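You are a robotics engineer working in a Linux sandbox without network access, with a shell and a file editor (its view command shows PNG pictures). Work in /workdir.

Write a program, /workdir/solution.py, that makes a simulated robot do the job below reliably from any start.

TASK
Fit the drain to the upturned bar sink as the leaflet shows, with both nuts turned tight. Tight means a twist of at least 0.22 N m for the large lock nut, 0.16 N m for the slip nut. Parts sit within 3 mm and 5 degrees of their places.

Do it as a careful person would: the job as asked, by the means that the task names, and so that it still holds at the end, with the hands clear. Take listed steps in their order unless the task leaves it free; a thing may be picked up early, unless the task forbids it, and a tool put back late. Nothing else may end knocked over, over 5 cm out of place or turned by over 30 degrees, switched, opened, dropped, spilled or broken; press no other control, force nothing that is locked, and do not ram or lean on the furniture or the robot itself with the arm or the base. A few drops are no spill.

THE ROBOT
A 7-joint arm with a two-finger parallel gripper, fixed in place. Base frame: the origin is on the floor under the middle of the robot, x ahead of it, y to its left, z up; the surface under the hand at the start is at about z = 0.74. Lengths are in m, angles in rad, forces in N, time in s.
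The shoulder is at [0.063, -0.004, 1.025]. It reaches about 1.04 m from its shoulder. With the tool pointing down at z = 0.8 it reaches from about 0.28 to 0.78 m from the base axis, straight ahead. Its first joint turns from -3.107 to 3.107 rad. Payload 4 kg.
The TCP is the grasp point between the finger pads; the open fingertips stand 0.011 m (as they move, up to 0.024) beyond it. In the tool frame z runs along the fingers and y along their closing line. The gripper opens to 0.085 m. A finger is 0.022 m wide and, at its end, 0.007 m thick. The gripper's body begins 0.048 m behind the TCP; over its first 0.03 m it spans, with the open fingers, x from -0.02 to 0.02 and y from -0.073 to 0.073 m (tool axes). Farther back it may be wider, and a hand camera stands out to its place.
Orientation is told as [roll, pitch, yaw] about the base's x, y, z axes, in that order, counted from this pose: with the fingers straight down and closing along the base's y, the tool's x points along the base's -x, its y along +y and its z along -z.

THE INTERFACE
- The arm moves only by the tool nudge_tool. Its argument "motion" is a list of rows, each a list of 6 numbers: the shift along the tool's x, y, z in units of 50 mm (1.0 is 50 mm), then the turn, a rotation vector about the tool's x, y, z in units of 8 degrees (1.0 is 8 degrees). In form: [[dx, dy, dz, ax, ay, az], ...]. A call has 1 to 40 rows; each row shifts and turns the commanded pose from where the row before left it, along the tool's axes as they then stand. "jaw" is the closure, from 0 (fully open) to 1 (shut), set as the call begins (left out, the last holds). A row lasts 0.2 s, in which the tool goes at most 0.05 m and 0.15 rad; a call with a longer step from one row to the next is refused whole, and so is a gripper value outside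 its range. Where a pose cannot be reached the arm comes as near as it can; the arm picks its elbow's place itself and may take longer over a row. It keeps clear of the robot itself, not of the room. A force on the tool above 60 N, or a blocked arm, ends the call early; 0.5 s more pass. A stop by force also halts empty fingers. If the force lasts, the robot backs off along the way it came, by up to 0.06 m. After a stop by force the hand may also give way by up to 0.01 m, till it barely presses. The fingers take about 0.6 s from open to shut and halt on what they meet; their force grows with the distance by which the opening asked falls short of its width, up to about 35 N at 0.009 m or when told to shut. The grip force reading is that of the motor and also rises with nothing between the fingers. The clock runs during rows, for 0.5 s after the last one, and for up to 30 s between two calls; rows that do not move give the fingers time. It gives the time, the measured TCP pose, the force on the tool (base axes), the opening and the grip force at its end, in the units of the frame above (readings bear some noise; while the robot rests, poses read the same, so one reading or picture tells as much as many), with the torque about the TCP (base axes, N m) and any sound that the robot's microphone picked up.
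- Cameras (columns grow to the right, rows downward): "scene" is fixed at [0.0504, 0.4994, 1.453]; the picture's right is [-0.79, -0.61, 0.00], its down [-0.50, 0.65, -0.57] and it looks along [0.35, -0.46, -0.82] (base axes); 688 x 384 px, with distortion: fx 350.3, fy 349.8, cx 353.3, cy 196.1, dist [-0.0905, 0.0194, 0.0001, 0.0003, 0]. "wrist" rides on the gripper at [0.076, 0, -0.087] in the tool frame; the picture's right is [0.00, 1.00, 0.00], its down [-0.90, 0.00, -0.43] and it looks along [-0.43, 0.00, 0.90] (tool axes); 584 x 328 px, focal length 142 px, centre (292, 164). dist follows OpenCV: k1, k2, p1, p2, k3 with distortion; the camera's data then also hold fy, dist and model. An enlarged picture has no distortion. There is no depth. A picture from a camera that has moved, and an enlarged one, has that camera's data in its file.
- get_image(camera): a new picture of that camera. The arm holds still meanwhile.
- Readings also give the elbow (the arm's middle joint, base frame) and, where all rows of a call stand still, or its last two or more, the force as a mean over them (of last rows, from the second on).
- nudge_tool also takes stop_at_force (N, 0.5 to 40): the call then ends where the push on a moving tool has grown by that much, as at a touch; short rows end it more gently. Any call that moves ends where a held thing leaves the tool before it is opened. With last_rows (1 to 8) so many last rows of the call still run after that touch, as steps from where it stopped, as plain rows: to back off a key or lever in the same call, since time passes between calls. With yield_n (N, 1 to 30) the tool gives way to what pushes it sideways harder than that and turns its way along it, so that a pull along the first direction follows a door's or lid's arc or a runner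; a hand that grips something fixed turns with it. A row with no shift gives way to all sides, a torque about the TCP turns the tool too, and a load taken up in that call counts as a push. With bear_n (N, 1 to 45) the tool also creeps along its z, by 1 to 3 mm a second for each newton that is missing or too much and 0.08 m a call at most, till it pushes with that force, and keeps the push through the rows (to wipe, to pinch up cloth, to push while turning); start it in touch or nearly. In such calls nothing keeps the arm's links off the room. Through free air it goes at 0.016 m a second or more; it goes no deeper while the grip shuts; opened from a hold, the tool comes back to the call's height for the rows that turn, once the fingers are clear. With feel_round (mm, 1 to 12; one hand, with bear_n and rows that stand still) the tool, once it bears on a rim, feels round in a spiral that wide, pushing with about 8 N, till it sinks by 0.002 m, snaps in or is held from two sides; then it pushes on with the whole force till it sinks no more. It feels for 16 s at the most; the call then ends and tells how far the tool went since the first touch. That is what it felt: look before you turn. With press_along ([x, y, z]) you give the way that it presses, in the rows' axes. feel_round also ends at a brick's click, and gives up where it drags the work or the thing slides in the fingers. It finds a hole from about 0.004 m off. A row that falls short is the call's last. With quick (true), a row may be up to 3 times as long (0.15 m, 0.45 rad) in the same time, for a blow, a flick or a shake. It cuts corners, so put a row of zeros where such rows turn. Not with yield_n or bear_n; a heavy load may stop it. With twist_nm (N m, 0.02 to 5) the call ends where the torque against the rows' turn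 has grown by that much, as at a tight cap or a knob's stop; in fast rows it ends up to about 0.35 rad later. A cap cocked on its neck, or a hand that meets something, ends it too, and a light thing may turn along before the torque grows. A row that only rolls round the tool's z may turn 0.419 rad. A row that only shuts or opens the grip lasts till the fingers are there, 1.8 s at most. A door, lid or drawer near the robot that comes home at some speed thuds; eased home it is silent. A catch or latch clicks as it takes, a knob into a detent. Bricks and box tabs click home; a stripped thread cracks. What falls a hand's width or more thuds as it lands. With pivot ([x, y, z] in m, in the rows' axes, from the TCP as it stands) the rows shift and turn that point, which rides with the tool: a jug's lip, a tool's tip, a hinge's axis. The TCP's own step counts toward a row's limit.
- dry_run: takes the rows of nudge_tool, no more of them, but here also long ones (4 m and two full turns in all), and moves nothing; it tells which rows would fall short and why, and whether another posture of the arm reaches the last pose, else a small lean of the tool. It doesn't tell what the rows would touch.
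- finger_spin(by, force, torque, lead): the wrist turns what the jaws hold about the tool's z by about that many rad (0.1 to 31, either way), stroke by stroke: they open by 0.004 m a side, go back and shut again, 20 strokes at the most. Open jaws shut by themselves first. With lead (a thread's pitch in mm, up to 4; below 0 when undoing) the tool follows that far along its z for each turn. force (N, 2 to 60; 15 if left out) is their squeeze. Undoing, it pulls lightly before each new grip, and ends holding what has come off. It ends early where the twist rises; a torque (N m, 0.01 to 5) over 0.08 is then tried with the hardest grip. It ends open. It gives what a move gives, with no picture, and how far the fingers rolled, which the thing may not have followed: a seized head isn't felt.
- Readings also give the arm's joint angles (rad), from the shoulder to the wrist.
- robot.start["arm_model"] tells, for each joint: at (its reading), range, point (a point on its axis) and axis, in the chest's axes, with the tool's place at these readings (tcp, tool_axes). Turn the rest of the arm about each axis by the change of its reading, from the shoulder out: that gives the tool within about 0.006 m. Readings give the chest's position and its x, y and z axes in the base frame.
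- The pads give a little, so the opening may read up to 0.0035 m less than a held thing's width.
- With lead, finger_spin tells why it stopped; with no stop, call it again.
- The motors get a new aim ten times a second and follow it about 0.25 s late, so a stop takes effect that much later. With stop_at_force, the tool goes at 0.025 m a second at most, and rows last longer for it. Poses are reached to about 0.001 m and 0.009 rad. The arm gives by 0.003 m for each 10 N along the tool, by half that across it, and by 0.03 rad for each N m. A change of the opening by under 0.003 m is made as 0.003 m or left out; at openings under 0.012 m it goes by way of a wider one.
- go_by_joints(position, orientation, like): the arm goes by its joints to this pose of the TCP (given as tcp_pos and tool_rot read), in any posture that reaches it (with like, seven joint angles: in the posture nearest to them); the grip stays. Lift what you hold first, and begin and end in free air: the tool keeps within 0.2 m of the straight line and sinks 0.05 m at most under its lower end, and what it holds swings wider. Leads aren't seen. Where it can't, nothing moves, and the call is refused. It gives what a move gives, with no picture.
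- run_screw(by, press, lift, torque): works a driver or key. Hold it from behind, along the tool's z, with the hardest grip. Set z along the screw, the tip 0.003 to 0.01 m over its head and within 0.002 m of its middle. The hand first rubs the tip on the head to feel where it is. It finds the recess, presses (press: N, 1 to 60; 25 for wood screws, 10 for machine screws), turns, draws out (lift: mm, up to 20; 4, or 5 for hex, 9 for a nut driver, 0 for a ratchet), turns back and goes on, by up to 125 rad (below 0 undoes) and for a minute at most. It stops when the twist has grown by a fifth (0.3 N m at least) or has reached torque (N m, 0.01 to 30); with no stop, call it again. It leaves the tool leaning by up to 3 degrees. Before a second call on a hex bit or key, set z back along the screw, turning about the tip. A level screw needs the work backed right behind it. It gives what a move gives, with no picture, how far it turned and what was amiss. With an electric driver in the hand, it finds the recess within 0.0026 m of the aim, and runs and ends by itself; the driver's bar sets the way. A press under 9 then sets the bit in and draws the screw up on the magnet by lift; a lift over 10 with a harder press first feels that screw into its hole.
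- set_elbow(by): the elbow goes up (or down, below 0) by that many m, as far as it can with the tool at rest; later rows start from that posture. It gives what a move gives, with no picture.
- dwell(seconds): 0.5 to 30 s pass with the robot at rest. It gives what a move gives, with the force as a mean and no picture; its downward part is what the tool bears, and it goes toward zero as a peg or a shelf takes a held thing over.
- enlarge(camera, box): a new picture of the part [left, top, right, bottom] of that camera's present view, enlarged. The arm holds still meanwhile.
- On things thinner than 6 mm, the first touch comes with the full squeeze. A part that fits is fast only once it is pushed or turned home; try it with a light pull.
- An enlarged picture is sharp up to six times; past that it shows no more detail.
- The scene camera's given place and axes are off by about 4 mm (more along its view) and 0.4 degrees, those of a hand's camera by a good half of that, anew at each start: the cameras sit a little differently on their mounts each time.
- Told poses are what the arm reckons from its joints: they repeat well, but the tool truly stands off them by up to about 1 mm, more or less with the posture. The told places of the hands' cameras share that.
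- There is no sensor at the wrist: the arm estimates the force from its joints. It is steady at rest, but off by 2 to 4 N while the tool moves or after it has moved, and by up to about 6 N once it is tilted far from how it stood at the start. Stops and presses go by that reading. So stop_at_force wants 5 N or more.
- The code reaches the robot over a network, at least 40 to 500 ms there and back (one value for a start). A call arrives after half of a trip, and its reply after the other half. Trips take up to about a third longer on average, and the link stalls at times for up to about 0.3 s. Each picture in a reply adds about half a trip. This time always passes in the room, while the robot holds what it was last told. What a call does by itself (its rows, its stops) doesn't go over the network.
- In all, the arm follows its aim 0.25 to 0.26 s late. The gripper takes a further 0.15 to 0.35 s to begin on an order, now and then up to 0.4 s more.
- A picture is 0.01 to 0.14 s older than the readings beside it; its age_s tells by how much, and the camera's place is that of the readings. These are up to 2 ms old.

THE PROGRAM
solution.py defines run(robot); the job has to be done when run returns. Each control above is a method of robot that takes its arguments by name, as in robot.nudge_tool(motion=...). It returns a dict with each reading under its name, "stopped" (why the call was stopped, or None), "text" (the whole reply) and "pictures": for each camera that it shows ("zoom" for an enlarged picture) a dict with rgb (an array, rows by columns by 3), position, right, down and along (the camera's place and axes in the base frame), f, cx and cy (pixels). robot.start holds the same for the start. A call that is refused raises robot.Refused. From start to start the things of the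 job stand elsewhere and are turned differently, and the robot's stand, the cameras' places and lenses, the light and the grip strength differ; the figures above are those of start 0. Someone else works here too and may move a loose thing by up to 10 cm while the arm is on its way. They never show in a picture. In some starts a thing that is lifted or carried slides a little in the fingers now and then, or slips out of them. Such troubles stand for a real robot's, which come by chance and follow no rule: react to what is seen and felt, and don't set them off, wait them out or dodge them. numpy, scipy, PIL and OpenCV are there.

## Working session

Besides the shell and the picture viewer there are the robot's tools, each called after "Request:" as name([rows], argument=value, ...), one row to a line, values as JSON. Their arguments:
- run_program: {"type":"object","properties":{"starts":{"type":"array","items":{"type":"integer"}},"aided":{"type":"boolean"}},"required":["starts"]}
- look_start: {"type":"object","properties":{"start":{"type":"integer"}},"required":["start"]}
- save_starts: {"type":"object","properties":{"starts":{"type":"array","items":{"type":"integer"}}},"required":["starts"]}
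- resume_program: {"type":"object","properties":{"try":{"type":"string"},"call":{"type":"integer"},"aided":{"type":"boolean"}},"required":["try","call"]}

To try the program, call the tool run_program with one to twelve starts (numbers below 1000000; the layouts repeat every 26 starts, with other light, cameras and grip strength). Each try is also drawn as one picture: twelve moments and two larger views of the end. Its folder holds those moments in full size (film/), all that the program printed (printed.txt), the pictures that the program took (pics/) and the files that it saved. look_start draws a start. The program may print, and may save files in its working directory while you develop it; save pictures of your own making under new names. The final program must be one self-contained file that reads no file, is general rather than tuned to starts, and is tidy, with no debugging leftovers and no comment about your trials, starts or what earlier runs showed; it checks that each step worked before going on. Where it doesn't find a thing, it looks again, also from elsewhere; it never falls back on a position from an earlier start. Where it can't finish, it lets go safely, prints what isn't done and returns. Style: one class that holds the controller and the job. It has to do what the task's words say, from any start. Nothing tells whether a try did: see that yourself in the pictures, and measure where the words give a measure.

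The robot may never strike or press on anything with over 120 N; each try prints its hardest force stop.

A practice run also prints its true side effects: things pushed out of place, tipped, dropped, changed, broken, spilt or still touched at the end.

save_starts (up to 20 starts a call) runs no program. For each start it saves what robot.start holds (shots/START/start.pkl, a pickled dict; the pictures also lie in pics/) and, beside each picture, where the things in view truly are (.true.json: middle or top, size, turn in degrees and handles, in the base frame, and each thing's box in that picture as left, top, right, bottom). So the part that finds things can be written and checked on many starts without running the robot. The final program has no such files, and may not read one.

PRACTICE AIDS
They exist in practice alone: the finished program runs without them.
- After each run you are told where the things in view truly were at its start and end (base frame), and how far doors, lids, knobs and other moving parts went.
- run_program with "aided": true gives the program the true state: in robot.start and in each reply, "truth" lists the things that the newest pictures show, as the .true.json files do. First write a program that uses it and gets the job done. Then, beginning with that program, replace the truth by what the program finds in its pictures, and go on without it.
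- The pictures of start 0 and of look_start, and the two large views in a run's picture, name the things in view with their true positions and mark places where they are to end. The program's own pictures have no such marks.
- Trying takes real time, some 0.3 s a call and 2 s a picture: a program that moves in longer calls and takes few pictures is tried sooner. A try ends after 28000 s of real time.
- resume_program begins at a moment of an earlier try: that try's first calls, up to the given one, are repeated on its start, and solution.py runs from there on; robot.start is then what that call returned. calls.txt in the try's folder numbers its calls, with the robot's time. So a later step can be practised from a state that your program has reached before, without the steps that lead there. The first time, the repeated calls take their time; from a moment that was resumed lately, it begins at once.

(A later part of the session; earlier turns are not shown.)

View /workdir/tmp/m0.png

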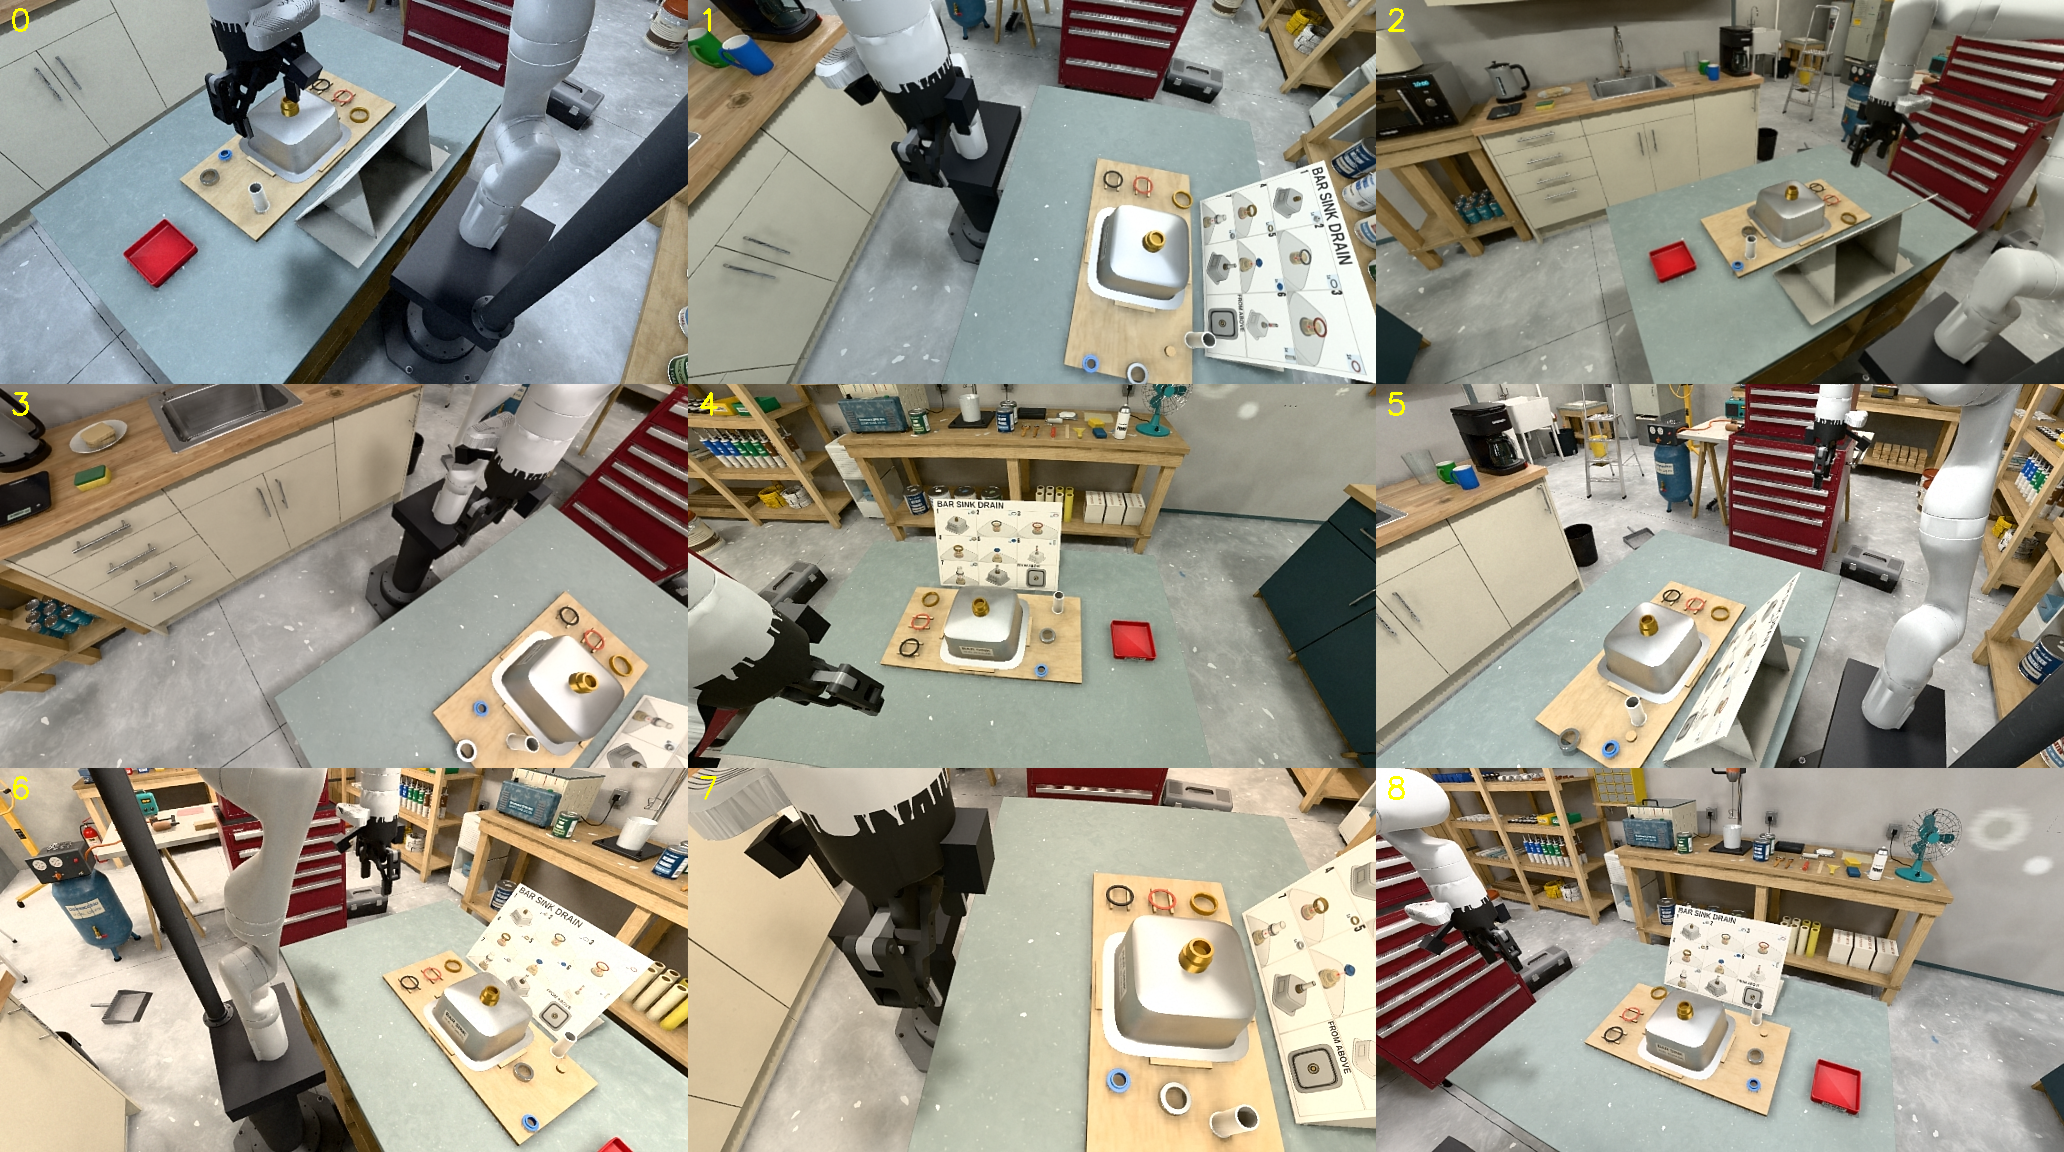

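View /workdir/tmp/m1.png

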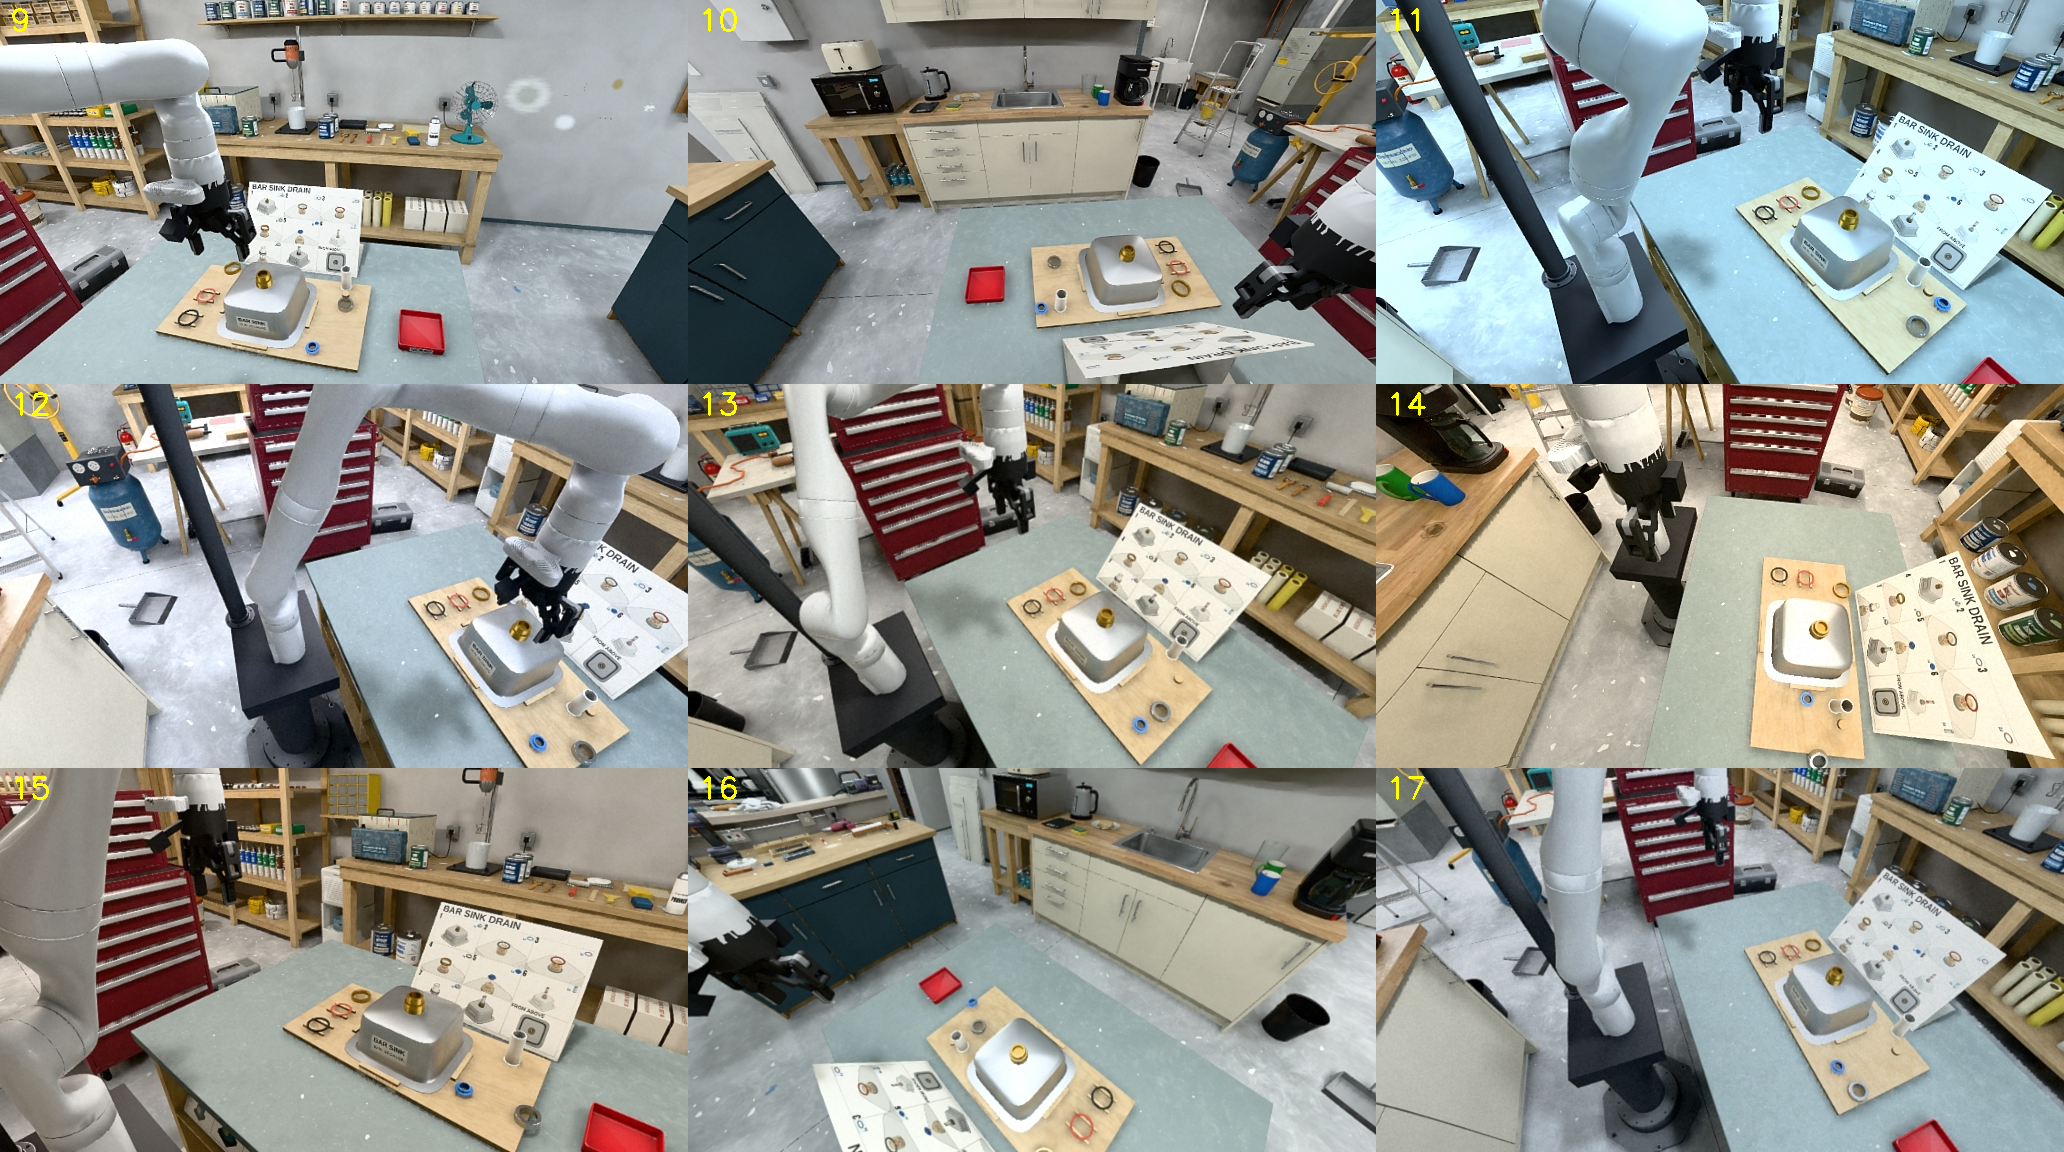

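View /workdir/tmp/m2.png

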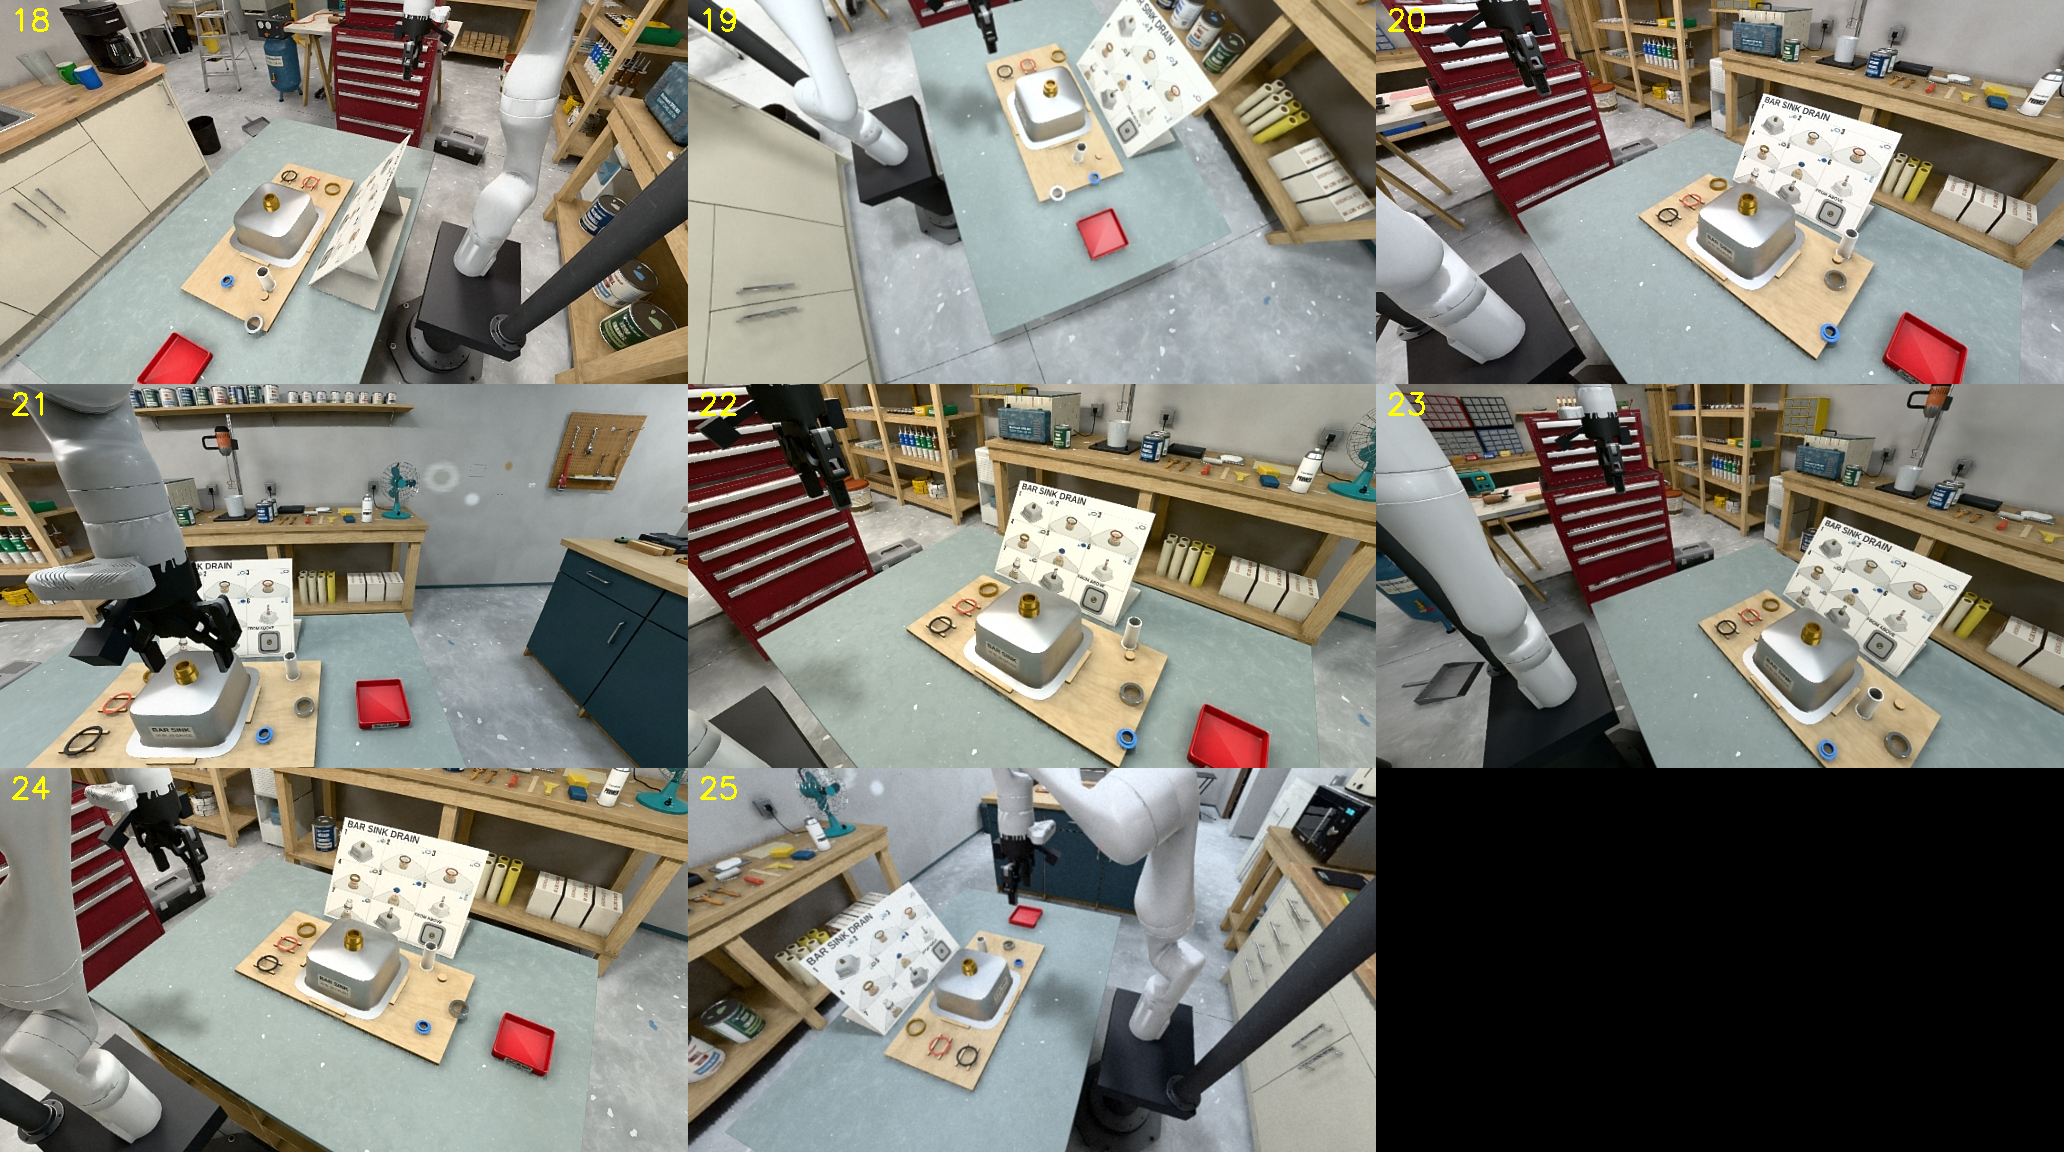

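```bash
cd /workdir; awk '{print}' tmp/layouts.txt | sed 's/ (384.*//' | cut -c1-110 | grep -v -E "leaflet|board" | sed -E 's/\[0\.0[0-9]+, 0\.0[0-9]+, 0\.0[0-9]+\]//' | head -120
```

```text
0 [0.3702, 0.2729, 1.1294] [0.05 0.5  1.45]
     collared washer [0.7, 0.213, 0.761]  -73.0 [0.754, 0.768]
     fiber ring [0.595, -0.165, 0.763]  90.0 [0.762, 0.764]
     flanged tailpiece [0.505, 0.265, 0.791]  90.0 [0.754, 0.829]
     large lock nut [0.507, -0.129, 0.76]  68.0 [0.754, 0.766]
     rubber gasket [0.685, -0.165, 0.764]  90.0 [0.762, 0.766]
     slip nut [0.672, 0.289, 0.761]  -45.0 [0.754, 0.769]
     upturned bar sink [0.595, 0.05, 0.822] [0.25, 0.25, 0.137] 90.0 [0.754, 0.891]
1 [0.2264, -0.2999, 1.1519] [ 0.4  -0.5   1.45]
     collared washer [0.518, -0.525, 0.761]  12.0 [0.754, 0.768]
     fiber ring [0.605, -0.035, 0.763]  -90.0 [0.762, 0.764]
     flanged tailpiece [0.748, -0.431, 0.791]  14.0 [0.754, 0.829]
     large lock nut [0.723, -0.057, 0.76]  -29.0 [0.754, 0.766]
     rubber gasket [0.515, -0.035, 0.764]  -90.0 [0.762, 0.766]
     slip nut [0.622, -0.526, 0.761]  36.0 [0.754, 0.769]
2 [0.4094, 0.0896, 1.1258] [0.05 0.65 1.45]
     collared washer [0.532, 0.374, 0.761]  -94.0 [0.754, 0.768]
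     fiber ring [0.645, -0.115, 0.763]  90.0 [0.762, 0.764]
     flanged tailpiece [0.555, 0.315, 0.791]  90.0 [0.754, 0.829]
     large lock nut [0.53, -0.093, 0.76]  131.0 [0.754, 0.766]
     rubber gasket [0.735, -0.115, 0.764]  90.0 [0.762, 0.766]
     slip nut [0.643, 0.271, 0.761]  49.0 [0.754, 0.769]
     upturned bar sink [0.645, 0.1, 0.822] [0.25, 0.25, 0.137] 90.0 [0.754, 0.891]
3 [0.29, -0.3031, 1.1061] [ 0.4  -0.65  1.45]
     collared washer [0.575, -0.388, 0.761]  -54.0 [0.754, 0.768]
     fiber ring [0.655, 0.015, 0.763]  -90.0 [0.762, 0.764]
     flanged tailpiece [0.678, -0.375, 0.791]  165.0 [0.754, 0.829]
     large lock nut [0.745, 0.015, 0.76]  -90.0 [0.754, 0.766]
     rubber gasket [0.565, 0.015, 0.764]  -90.0 [0.762, 0.766]
     slip nut [0.618, -0.484, 0.761]  -24.0 [0.754, 0.769]
4 [0.2766, -0.2547, 1.1464] [ 0.22 -0.5   1.45]
     collared washer [0.484, -0.478, 0.761]  -28.0 [0.754, 0.768]
     fiber ring [0.605, -0.085, 0.763]  -90.0 [0.762, 0.764]
     flanged tailpiece [0.695, -0.515, 0.791]  -90.0 [0.754, 0.829]
     large lock nut [0.695, -0.085, 0.76]  -90.0 [0.754, 0.766]
     rubber gasket [0.515, -0.085, 0.764]  -90.0 [0.762, 0.766]
     slip nut [0.591, -0.488, 0.761]  -108.0 [0.754, 0.769]
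5 [0.3524, -0.2952, 1.1591] [0.22 0.5  1.45]
     collared washer [0.577, 0.358, 0.761]  -99.0 [0.754, 0.768]
     fiber ring [0.645, -0.115, 0.763]  90.0 [0.762, 0.764]
     flanged tailpiece [0.568, 0.272, 0.791]  44.0 [0.754, 0.829]
     large lock nut [0.555, -0.115, 0.76]  90.0 [0.754, 0.766]
     rubber gasket [0.735, -0.115, 0.764]  90.0 [0.762, 0.766]
     slip nut [0.672, 0.386, 0.761]  -85.0 [0.754, 0.769]
6 [0.3757, 0.0275, 1.1381] [ 0.05 -0.5   1.45]
     collared washer [0.514, -0.469, 0.761]  116.0 [0.754, 0.768]
     fiber ring [0.605, 0.015, 0.763]  -90.0 [0.762, 0.764]
     flanged tailpiece [0.73, -0.377, 0.791]  -114.0 [0.754, 0.829]
     large lock nut [0.695, 0.015, 0.76]  -90.0 [0.754, 0.766]
     rubber gasket [0.515, 0.015, 0.764]  -90.0 [0.762, 0.766]
     slip nut [0.596, -0.374, 0.761]  -164.0 [0.754, 0.769]
     upturned bar sink [0.605, -0.2, 0.822] [0.25, 0.25, 0.137] -90.0 [0.754, 0.891]
7 [0.3011, -0.3481, 1.0611] [ 0.4  -0.5   1.29]
     collared washer [0.505, -0.368, 0.761]  -153.0 [0.754, 0.768]
     fiber ring [0.605, 0.015, 0.763]  -90.0 [0.762, 0.764]
     flanged tailpiece [0.66, -0.42, 0.791]  -103.0 [0.754, 0.829]
     large lock nut [0.695, 0.015, 0.76]  -90.0 [0.754, 0.766]
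     rubber gasket [0.515, 0.015, 0.764]  -90.0 [0.762, 0.766]
     slip nut [0.589, -0.389, 0.761]  158.0 [0.754, 0.769]
     upturned bar sink [0.605, -0.2, 0.822] [0.25, 0.25, 0.137] -90.0 [0.754, 0.891]
8 [0.4465, 0.107, 1.1083] [ 0.22 -0.5   1.45]
     collared washer [0.572, -0.436, 0.761]  -153.0 [0.754, 0.768]
     fiber ring [0.655, 0.015, 0.763]  -90.0 [0.762, 0.764]
     flanged tailpiece [0.785, -0.378, 0.791]  139.0 [0.754, 0.829]
     large lock nut [0.777, -0.016, 0.76]  -35.0 [0.754, 0.766]
     rubber gasket [0.565, 0.015, 0.764]  -90.0 [0.762, 0.766]
     slip nut [0.655, -0.415, 0.761]  -90.0 [0.754, 0.769]
9 [0.4176, -0.1927, 1.123] [ 0.05 -0.5   1.45]
     collared washer [0.496, -0.316, 0.761]  -52.0 [0.754, 0.768]
     fiber ring [0.605, 0.065, 0.763]  -90.0 [0.762, 0.764]
     flanged tailpiece [0.732, -0.36, 0.791]  -115.0 [0.754, 0.829]
     large lock nut [0.74, 0.049, 0.76]  1.0 [0.754, 0.766]
     rubber gasket [0.515, 0.065, 0.764]  -90.0 [0.762, 0.766]
     slip nut [0.652, -0.373, 0.761]  2.0 [0.754, 0.769]
     upturned bar sink [0.605, -0.15, 0.822] [0.25, 0.25, 0.137] -90.0 [0.754, 0.891]
10 [0.3339, 0.1719, 1.1484] [0.22 0.5  1.45]
     collared washer [0.552, 0.472, 0.761]  107.0 [0.754, 0.768]
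     fiber ring [0.645, -0.015, 0.763]  90.0 [0.762, 0.764]
     flanged tailpiece [0.555, 0.415, 0.791]  90.0 [0.754, 0.829]
     large lock nut [0.569, 0.017, 0.76]  -176.0 [0.754, 0.766]
     rubber gasket [0.735, -0.015, 0.764]  90.0 [0.762, 0.766]
     slip nut [0.712, 0.413, 0.761]  84.0 [0.754, 0.769]
     upturned bar sink [0.645, 0.2, 0.822] [0.25, 0.25, 0.137] 90.0 [0.754, 0.891]
11 [0.3746, -0.0392, 1.1603] [ 0.05 -0.5   1.45]
     collared washer [0.691, -0.405, 0.761]  73.0 [0.754, 0.768]
     fiber ring [0.605, 0.065, 0.763]  -90.0 [0.762, 0.764]
     flanged tailpiece [0.694, -0.323, 0.791]  60.0 [0.754, 0.829]
     large lock nut [0.695, 0.065, 0.76]  -90.0 [0.754, 0.766]
     rubber gasket [0.515, 0.065, 0.764]  -90.0 [0.762, 0.766]
     slip nut [0.591, -0.408, 0.761]  115.0 [0.754, 0.769]
     upturned bar sink [0.605, -0.15, 0.822] [0.25, 0.25, 0.137] -90.0 [0.754, 0.891]
12 [0.4458, -0.3109, 1.0625] [ 0.05 -0.5   1.45]
     collared washer [0.515, -0.465, 0.761]  -90.0 [0.754, 0.768]
     fiber ring [0.605, -0.035, 0.763]  -90.0 [0.762, 0.764]
     flanged tailpiece [0.663, -0.443, 0.791]  44.0 [0.754, 0.829]
     large lock nut [0.695, -0.035, 0.76]  -90.0 [0.754, 0.766]
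     rubber gasket [0.515, -0.035, 0.764]  -90.0 [0.762, 0.766]
     slip nut [0.595, -0.525, 0.761]  71.0 [0.754, 0.769]
     upturned bar sink [0.605, -0.25, 0.822] [0.25, 0.25, 0.137] -90.0 [0.754, 0.891]
13 [0.4565, -0.0567, 1.1268] [ 0.22 -0.5   1.45]
     collared washer [0.521, -0.481, 0.761]  -135.0 [0.754, 0.768]
     fiber ring [0.605, -0.035, 0.763]  -90.0 [0.762, 0.764]
     flanged tailpiece [0.746, -0.408, 0.791]  179.0 [0.754, 0.829]
     large lock nut [0.69, -0.057, 0.76]  -23.0 [0.754, 0.766]
     rubber gasket [0.515, -0.035, 0.764]  -90.0 [0.762, 0.766]
     slip nut [0.585, -0.49, 0.761]  2.0 [0.754, 0.769]
     upturned bar sink [0.605, -0.25, 0.822] [0.25, 0.25, 0.137] -90.0 [0.754, 0.891]
14 [0.2591, -0.273, 1.1618] [ 0.4  -0.5   1.45]
     collared washer [0.602, -0.462, 0.761]  92.0 [0.754, 0.768]
     fiber ring [0.605, -0.085, 0.763]  -90.0 [0.762, 0.764]
     flanged tailpiece [0.68, -0.472, 0.791]  -167.0 [0.754, 0.829]
     large lock nut [0.726, -0.116, 0.76]  -109.0 [0.754, 0.766]
     rubber gasket [0.515, -0.085, 0.764]  -90.0 [0.762, 0.766]
     slip nut [0.631, -0.6, 0.757]  145.0 [0.735, 0.779]
15 [0.3708, 0.0646, 1.1347] [ 0.05 -0.5   1.29]
     collared washer [0.591, -0.362, 0.761]  84.0 [0.754, 0.768]
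     fiber ring [0.655, 0.015, 0.763]  -90.0 [0.762, 0.764]
     flanged tailpiece [0.745, -0.415, 0.791]  -90.0 [0.754, 0.829]
     large lock nut [0.745, 0.015, 0.76]  -90.0 [0.754, 0.766]
     rubber gasket [0.565, 0.015, 0.764]  -90.0 [0.762, 0.766]
```

```bash
cd /workdir; sed 's/ (384.*//' tmp/layouts.txt | cut -c1-110 | grep -v -E "leaflet|board|gasket|fiber" | sed -E 's/\[0\.0[0-9]+, 0\.0[0-9]+, 0\.0[0-9]+\]//' | sed -n '85,200p'
cat > solution.py <<'E'
import numpy as np, cv2
from scipy.spatial.transform import Rotation as Rot
R0=np.diag([-1.,1,-1])
def Rof(rpy): return Rot.from_euler('xyz',rpy).as_matrix()@R0
def run(robot):
    s=robot.start
    print(s['text'])
    for i,b in enumerate([[300,95,470,250],[320,95,400,150],[380,105,470,165],[305,140,390,190],[370,150,460,205],[295,170,380,220],[370,190,450,245],[300,190,380,250],[220,180,330,260],[410,220,490,375]]):
        r=robot.enlarge(camera='scene',box=b)
        print(r['text']); print({k:(v.shape if k=='rgb' else v) for k,v in r['pictures']['zoom'].items()})
    r=robot.get_image(camera='wrist'); print(r['text']); print(r.keys())
    print(robot.start['truth'])
E
```

```text
15 [0.3708, 0.0646, 1.1347] [ 0.05 -0.5   1.29]
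     collared washer [0.591, -0.362, 0.761]  84.0 [0.754, 0.768]
     flanged tailpiece [0.745, -0.415, 0.791]  -90.0 [0.754, 0.829]
     large lock nut [0.745, 0.015, 0.76]  -90.0 [0.754, 0.766]
     slip nut [0.596, -0.487, 0.761]  54.0 [0.754, 0.769]
16 [0.4472, -0.1068, 1.1441] [ 0.22 -0.5   1.45]
     collared washer [0.687, -0.282, 0.761]  -180.0 [0.754, 0.768]
     flanged tailpiece [0.529, -0.274, 0.791]  138.0 [0.754, 0.829]
     large lock nut [0.235, -0.51, 0.76]  131.0 [0.754, 0.766]
     slip nut [0.592, -0.316, 0.761]  148.0 [0.754, 0.769]
17 [0.4255, 0.1735, 1.1063] [ 0.22 -0.5   1.45]
     collared washer [0.569, -0.342, 0.761]  -63.0 [0.754, 0.768]
     flanged tailpiece [0.791, -0.32, 0.791]  173.0 [0.754, 0.829]
     large lock nut [0.745, 0.065, 0.76]  -90.0 [0.754, 0.766]
     slip nut [0.58, -0.413, 0.761]  -34.0 [0.754, 0.769]
18 [0.3647, -0.2801, 1.1486] [0.22 0.5  1.45]
     collared washer [0.673, 0.321, 0.761]  -83.0 [0.754, 0.768]
     flanged tailpiece [0.562, 0.282, 0.791]  -91.0 [0.754, 0.829]
     large lock nut [0.555, -0.115, 0.76]  90.0 [0.754, 0.766]
     slip nut [0.535, 0.388, 0.761]  38.0 [0.754, 0.769]
19 [0.4603, -0.0042, 1.0596] [ 0.4  -0.5   1.45]
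     collared washer [0.648, -0.329, 0.761]  180.0 [0.754, 0.768]
     flanged tailpiece [0.628, -0.245, 0.791]  32.0 [0.754, 0.829]
     large lock nut [0.728, 0.167, 0.76]  63.0 [0.754, 0.766]
     slip nut [0.52, -0.336, 0.761]  -107.0 [0.754, 0.769]
     upturned bar sink [0.605, -0.05, 0.822] [0.25, 0.25, 0.137] -90.0 [0.754, 0.891]
20 [0.3508, 0.1359, 1.1471] [ 0.22 -0.5   1.29]
     collared washer [0.517, -0.485, 0.761]  120.0 [0.754, 0.768]
     flanged tailpiece [0.725, -0.417, 0.791]  -111.0 [0.754, 0.829]
     large lock nut [0.72, 0.014, 0.76]  -139.0 [0.754, 0.766]
     slip nut [0.634, -0.438, 0.761]  149.0 [0.754, 0.769]
21 [0.4504, -0.303, 1.0588] [ 0.22 -0.5   1.29]
     collared washer [0.525, -0.328, 0.761]  -123.0 [0.754, 0.768]
     flanged tailpiece [0.695, -0.365, 0.791]  -90.0 [0.754, 0.829]
     large lock nut [0.697, 0.027, 0.76]  23.0 [0.754, 0.766]
     slip nut [0.59, -0.408, 0.761]  83.0 [0.754, 0.769]
     upturned bar sink [0.605, -0.15, 0.822] [0.25, 0.25, 0.137] -90.0 [0.754, 0.891]
22 [0.3756, -0.0124, 1.1534] [ 0.22 -0.5   1.29]
     collared washer [0.511, -0.482, 0.761]  100.0 [0.754, 0.768]
     flanged tailpiece [0.732, -0.399, 0.791]  75.0 [0.754, 0.829]
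     large lock nut [0.695, 0.015, 0.76]  -90.0 [0.754, 0.766]
     slip nut [0.601, -0.455, 0.761]  26.0 [0.754, 0.769]
     upturned bar sink [0.605, -0.2, 0.822] [0.25, 0.25, 0.137] -90.0 [0.754, 0.891]
23 [0.35, 0.1378, 1.1536] [ 0.22 -0.5   1.29]
     collared washer [0.485, -0.469, 0.761]  107.0 [0.754, 0.768]
     flanged tailpiece [0.618, -0.47, 0.791]  151.0 [0.754, 0.829]
     large lock nut [0.695, -0.085, 0.76]  -90.0 [0.754, 0.766]
     slip nut [0.604, -0.553, 0.761]  -164.0 [0.754, 0.769]
24 [0.3757, 0.0211, 1.1263] [ 0.05 -0.5   1.45]
     collared washer [0.528, -0.425, 0.761]  87.0 [0.754, 0.768]
     flanged tailpiece [0.72, -0.362, 0.791]  -117.0 [0.754, 0.829]
     large lock nut [0.682, 0.001, 0.76]  -172.0 [0.754, 0.766]
     slip nut [0.616, -0.483, 0.761]  -77.0 [0.754, 0.769]
     upturned bar sink [0.605, -0.2, 0.822] [0.25, 0.25, 0.137] -90.0 [0.754, 0.891]
25 [0.4587, -0.0347, 1.1088] [0.22 0.5  1.45]
     collared washer [0.519, -0.114, 0.761]  3.0 [0.754, 0.768]
     flanged tailpiece [0.663, -0.118, 0.791]  -92.0 [0.754, 0.829]
     large lock nut [0.708, 0.237, 0.76]  102.0 [0.754, 0.766]
     slip nut [0.59, -0.187, 0.761]  35.0 [0.754, 0.769]
     upturned bar sink [0.605, 0.05, 0.822] [0.25, 0.25, 0.137] -90.0 [0.754, 0.891]
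```

Request:
run_program(starts=[22], aided=true)

```text
start 22: the program ran to its end; ended at 2 s after 11 calls; force stops 0; side effects: none; picture: runs/004_start22/film.png
truly, at the start (base frame, m): rubber gasket middle [0.515, 0.015, 0.764], turned -90.0 degrees; fiber ring middle [0.605, 0.015, 0.763], turned -90.0 degrees; collared washer middle [0.511, -0.482, 0.761], turned 100.0 degrees; flanged tailpiece middle [0.732, -0.399, 0.791], turned 75.0 degrees; large lock nut middle [0.695, 0.015, 0.76], turned -90.0 degrees; slip nut middle [0.601, -0.455, 0.761], turned 26.0 degrees; upturned bar sink middle [0.605, -0.2, 0.822], turned -90.0 degrees
truly, at the end (base frame, m): rubber gasket middle [0.515, 0.015, 0.764], turned -90.0 degrees; fiber ring middle [0.605, 0.015, 0.763], turned -90.0 degrees; collared washer middle [0.511, -0.482, 0.761], turned 100.0 degrees; flanged tailpiece middle [0.732, -0.399, 0.791], turned 75.0 degrees; large lock nut middle [0.695, 0.015, 0.76], turned -90.0 degrees; slip nut middle [0.601, -0.455, 0.761], turned 26.0 degrees; upturned bar sink middle [0.605, -0.2, 0.822], turned -90.0 degrees
5649, -0.8252,  0.    ]), 'down': array([-0.4884, -0.3344, -0.806 ]), 'along': array([ 0.6651,  0.4553, -0.5919]), 'f': 2275.0, 'cx': 464.9, 'cy': 199.4, 'age_s': 0.056, 'rgb': (382, 688, 3)}
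6.87 times; it has an f, cx and cy of its own
{'position': array([ 0.2208, -0.4994,  1.2933]), 'right': array([ 0.5649, -0.8252,  0.    ]), 'down': array([-0.4884, -0.3344, -0.806 ]), 'along': array([ 0.6651,  0.4553, -0.5919]), 'f': 2053.9, 'cx': -49.3, 'cy': 42.1, 'age_s': 0.045, 'rgb': (382, 688, 3)}
6.33 times; it has an f, cx and cy of its own
{'position': array([ 0.2208, -0.4994,  1.2933]), 'right': array([ 0.5649, -0.8252,  0.    ]), 'down': array([-0.4884, -0.3344, -0.806 ]), 'along': array([ 0.6651,  0.4553, -0.5919]), 'f': 1891.8, 'cx': 428.9, 'cy': 38.8, 'age_s': 0.101, 'rgb': (382, 688, 3)}
4.67 times; it has an f, cx and cy of its own
{'position': array([ 0.2208, -0.4994,  1.2933]), 'right': array([ 0.5649, -0.8252,  0.    ]), 'down': array([-0.4884, -0.3344, -0.806 ]), 'along': array([ 0.6651,  0.4553, -0.5919]), 'f': 1396.1, 'cx': 716.5, 'cy': 76.5, 'age_s': 0.09, 'rgb': (382, 688, 3)}
2.33 times; it has an f, cx and cy of its own
{'position': array([ 0.2208, -0.4994,  1.2933]), 'right': array([ 0.5649, -0.8252,  0.    ]), 'down': array([-0.4884, -0.3344, -0.806 ]), 'along': array([ 0.6651,  0.4553, -0.5919]), 'f': 695.7, 'cx': 110.6, 'cy': -56.0, 'age_s': 0.08, 'rgb': (382, 688, 3)}
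taken
dict_keys(['stopped', 'text', 'taken', 'truth', 'pictures'])
[{'name': 'rubber gasket', 'centre': [0.515, 0.015, 0.764], 'size': [0.059, 0.059, 0.004], 'yaw': -90.0, 'tilt': 0, 'foot_top_z': [0.762, 0.766]}, {'name': 'fiber ring', 'centre': [0.605, 0.015, 0.763], 'size': [0.059, 0.059, 0.002], 'yaw': -90.0, 'tilt': 0, 'foot_top_z': [0.762, 0.764]}, {'name': 'collared washer', 'centre': [0.511, -0.482, 0.761], 'size': [0.037, 0.037, 0.014], 'yaw': 100.0, 'tilt': 0, 'foot_top_z': [0.754, 0.768]}, {'name': 'flanged tailpiece', 'centre': [0.732, -0.399, 0.791], 'size': [0.037, 0.037, 0.075], 'yaw': 75.0, 'tilt': 0, 'foot_top_z': [0.754, 0.829]}, {'name': 'large lock nut', 'centre': [0.695, 0.015, 0.76], 'size': [0.058, 0.058, 0.012], 'yaw': -90.0, 'tilt': 0, 'foot_top_z': [0.754, 0.766]}, {'name': 'slip nut', 'centre': [0.601, -0.455, 0.761], 'size': [0.048, 0.048, 0.015], 'yaw': 26.0, 'tilt': 0, 'foot_top_z': [0.754, 0.769]}, {'name': 'upturned bar sink', 'centre': [0.605, -0.2, 0.822], 'size': [0.25, 0.25, 0.137], 'yaw': -90.0, 'tilt': 0, 'foot_top_z': [0.754, 0.891]}]
```

```bash
cd /workdir; ls -R runs/004_start22 | head -50; cat runs/004_start22/calls.txt; python3 -c "
import cv2,glob,numpy as np
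f=sorted(glob.glob('runs/004_start22/pics/*zoom*.png'));print(f)
ims=[cv2.imread(x) for x in f]
cv2.imwrite('tmp/a.png',np.vstack([np.hstack(ims[0:2]),np.hstack(ims[2:4]),np.hstack(ims[4:6])]))
cv2.imwrite('tmp/b.png',np.vstack([np.hstack(ims[6:8]),np.hstack(ims[8:10])]))
"
```

```text
runs/004_start22:
calls.txt
film
film.png
pics
printed.txt
solution.py

runs/004_start22/film:
00_0s.png
01_0s.png
02_0s.png
03_0s.png
04_0s.png
05_0s.png
06_2s.png
07_2s.png
08_2s.png
09_2s.png
10_2s.png
11_2s.png

runs/004_start22/pics:
000_scene.json
000_scene.png
000_wrist.json
000_wrist.png
001_zoom.json
001_zoom.png
002_zoom.json
002_zoom.png
003_zoom.json
003_zoom.png
004_zoom.json
004_zoom.png
005_zoom.json
005_zoom.png
006_zoom.json
006_zoom.png
007_zoom.json
007_zoom.png
008_zoom.json
008_zoom.png
009_zoom.json
009_zoom.png
010_zoom.json
010_zoom.png
011_wrist.json
011_wrist.png
1 0.1 s enlarge
2 0.3 s enlarge
3 0.5 s enlarge
4 0.6 s enlarge
5 0.8 s enlarge
6 1.1 s enlarge
7 1.3 s enlarge
8 1.5 s enlarge
9 1.7 s enlarge
10 1.9 s enlarge
11 2.1 s get_image
['runs/004_start22/pics/001_zoom.png', 'runs/004_start22/pics/002_zoom.png', 'runs/004_start22/pics/003_zoom.png', 'runs/004_start22/pics/004_zoom.png', 'runs/004_start22/pics/005_zoom.png', 'runs/004_start22/pics/006_zoom.png', 'runs/004_start22/pics/007_zoom.png', 'runs/004_start22/pics/008_zoom.png', 'runs/004_start22/pics/009_zoom.png', 'runs/004_start22/pics/010_zoom.png']
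```

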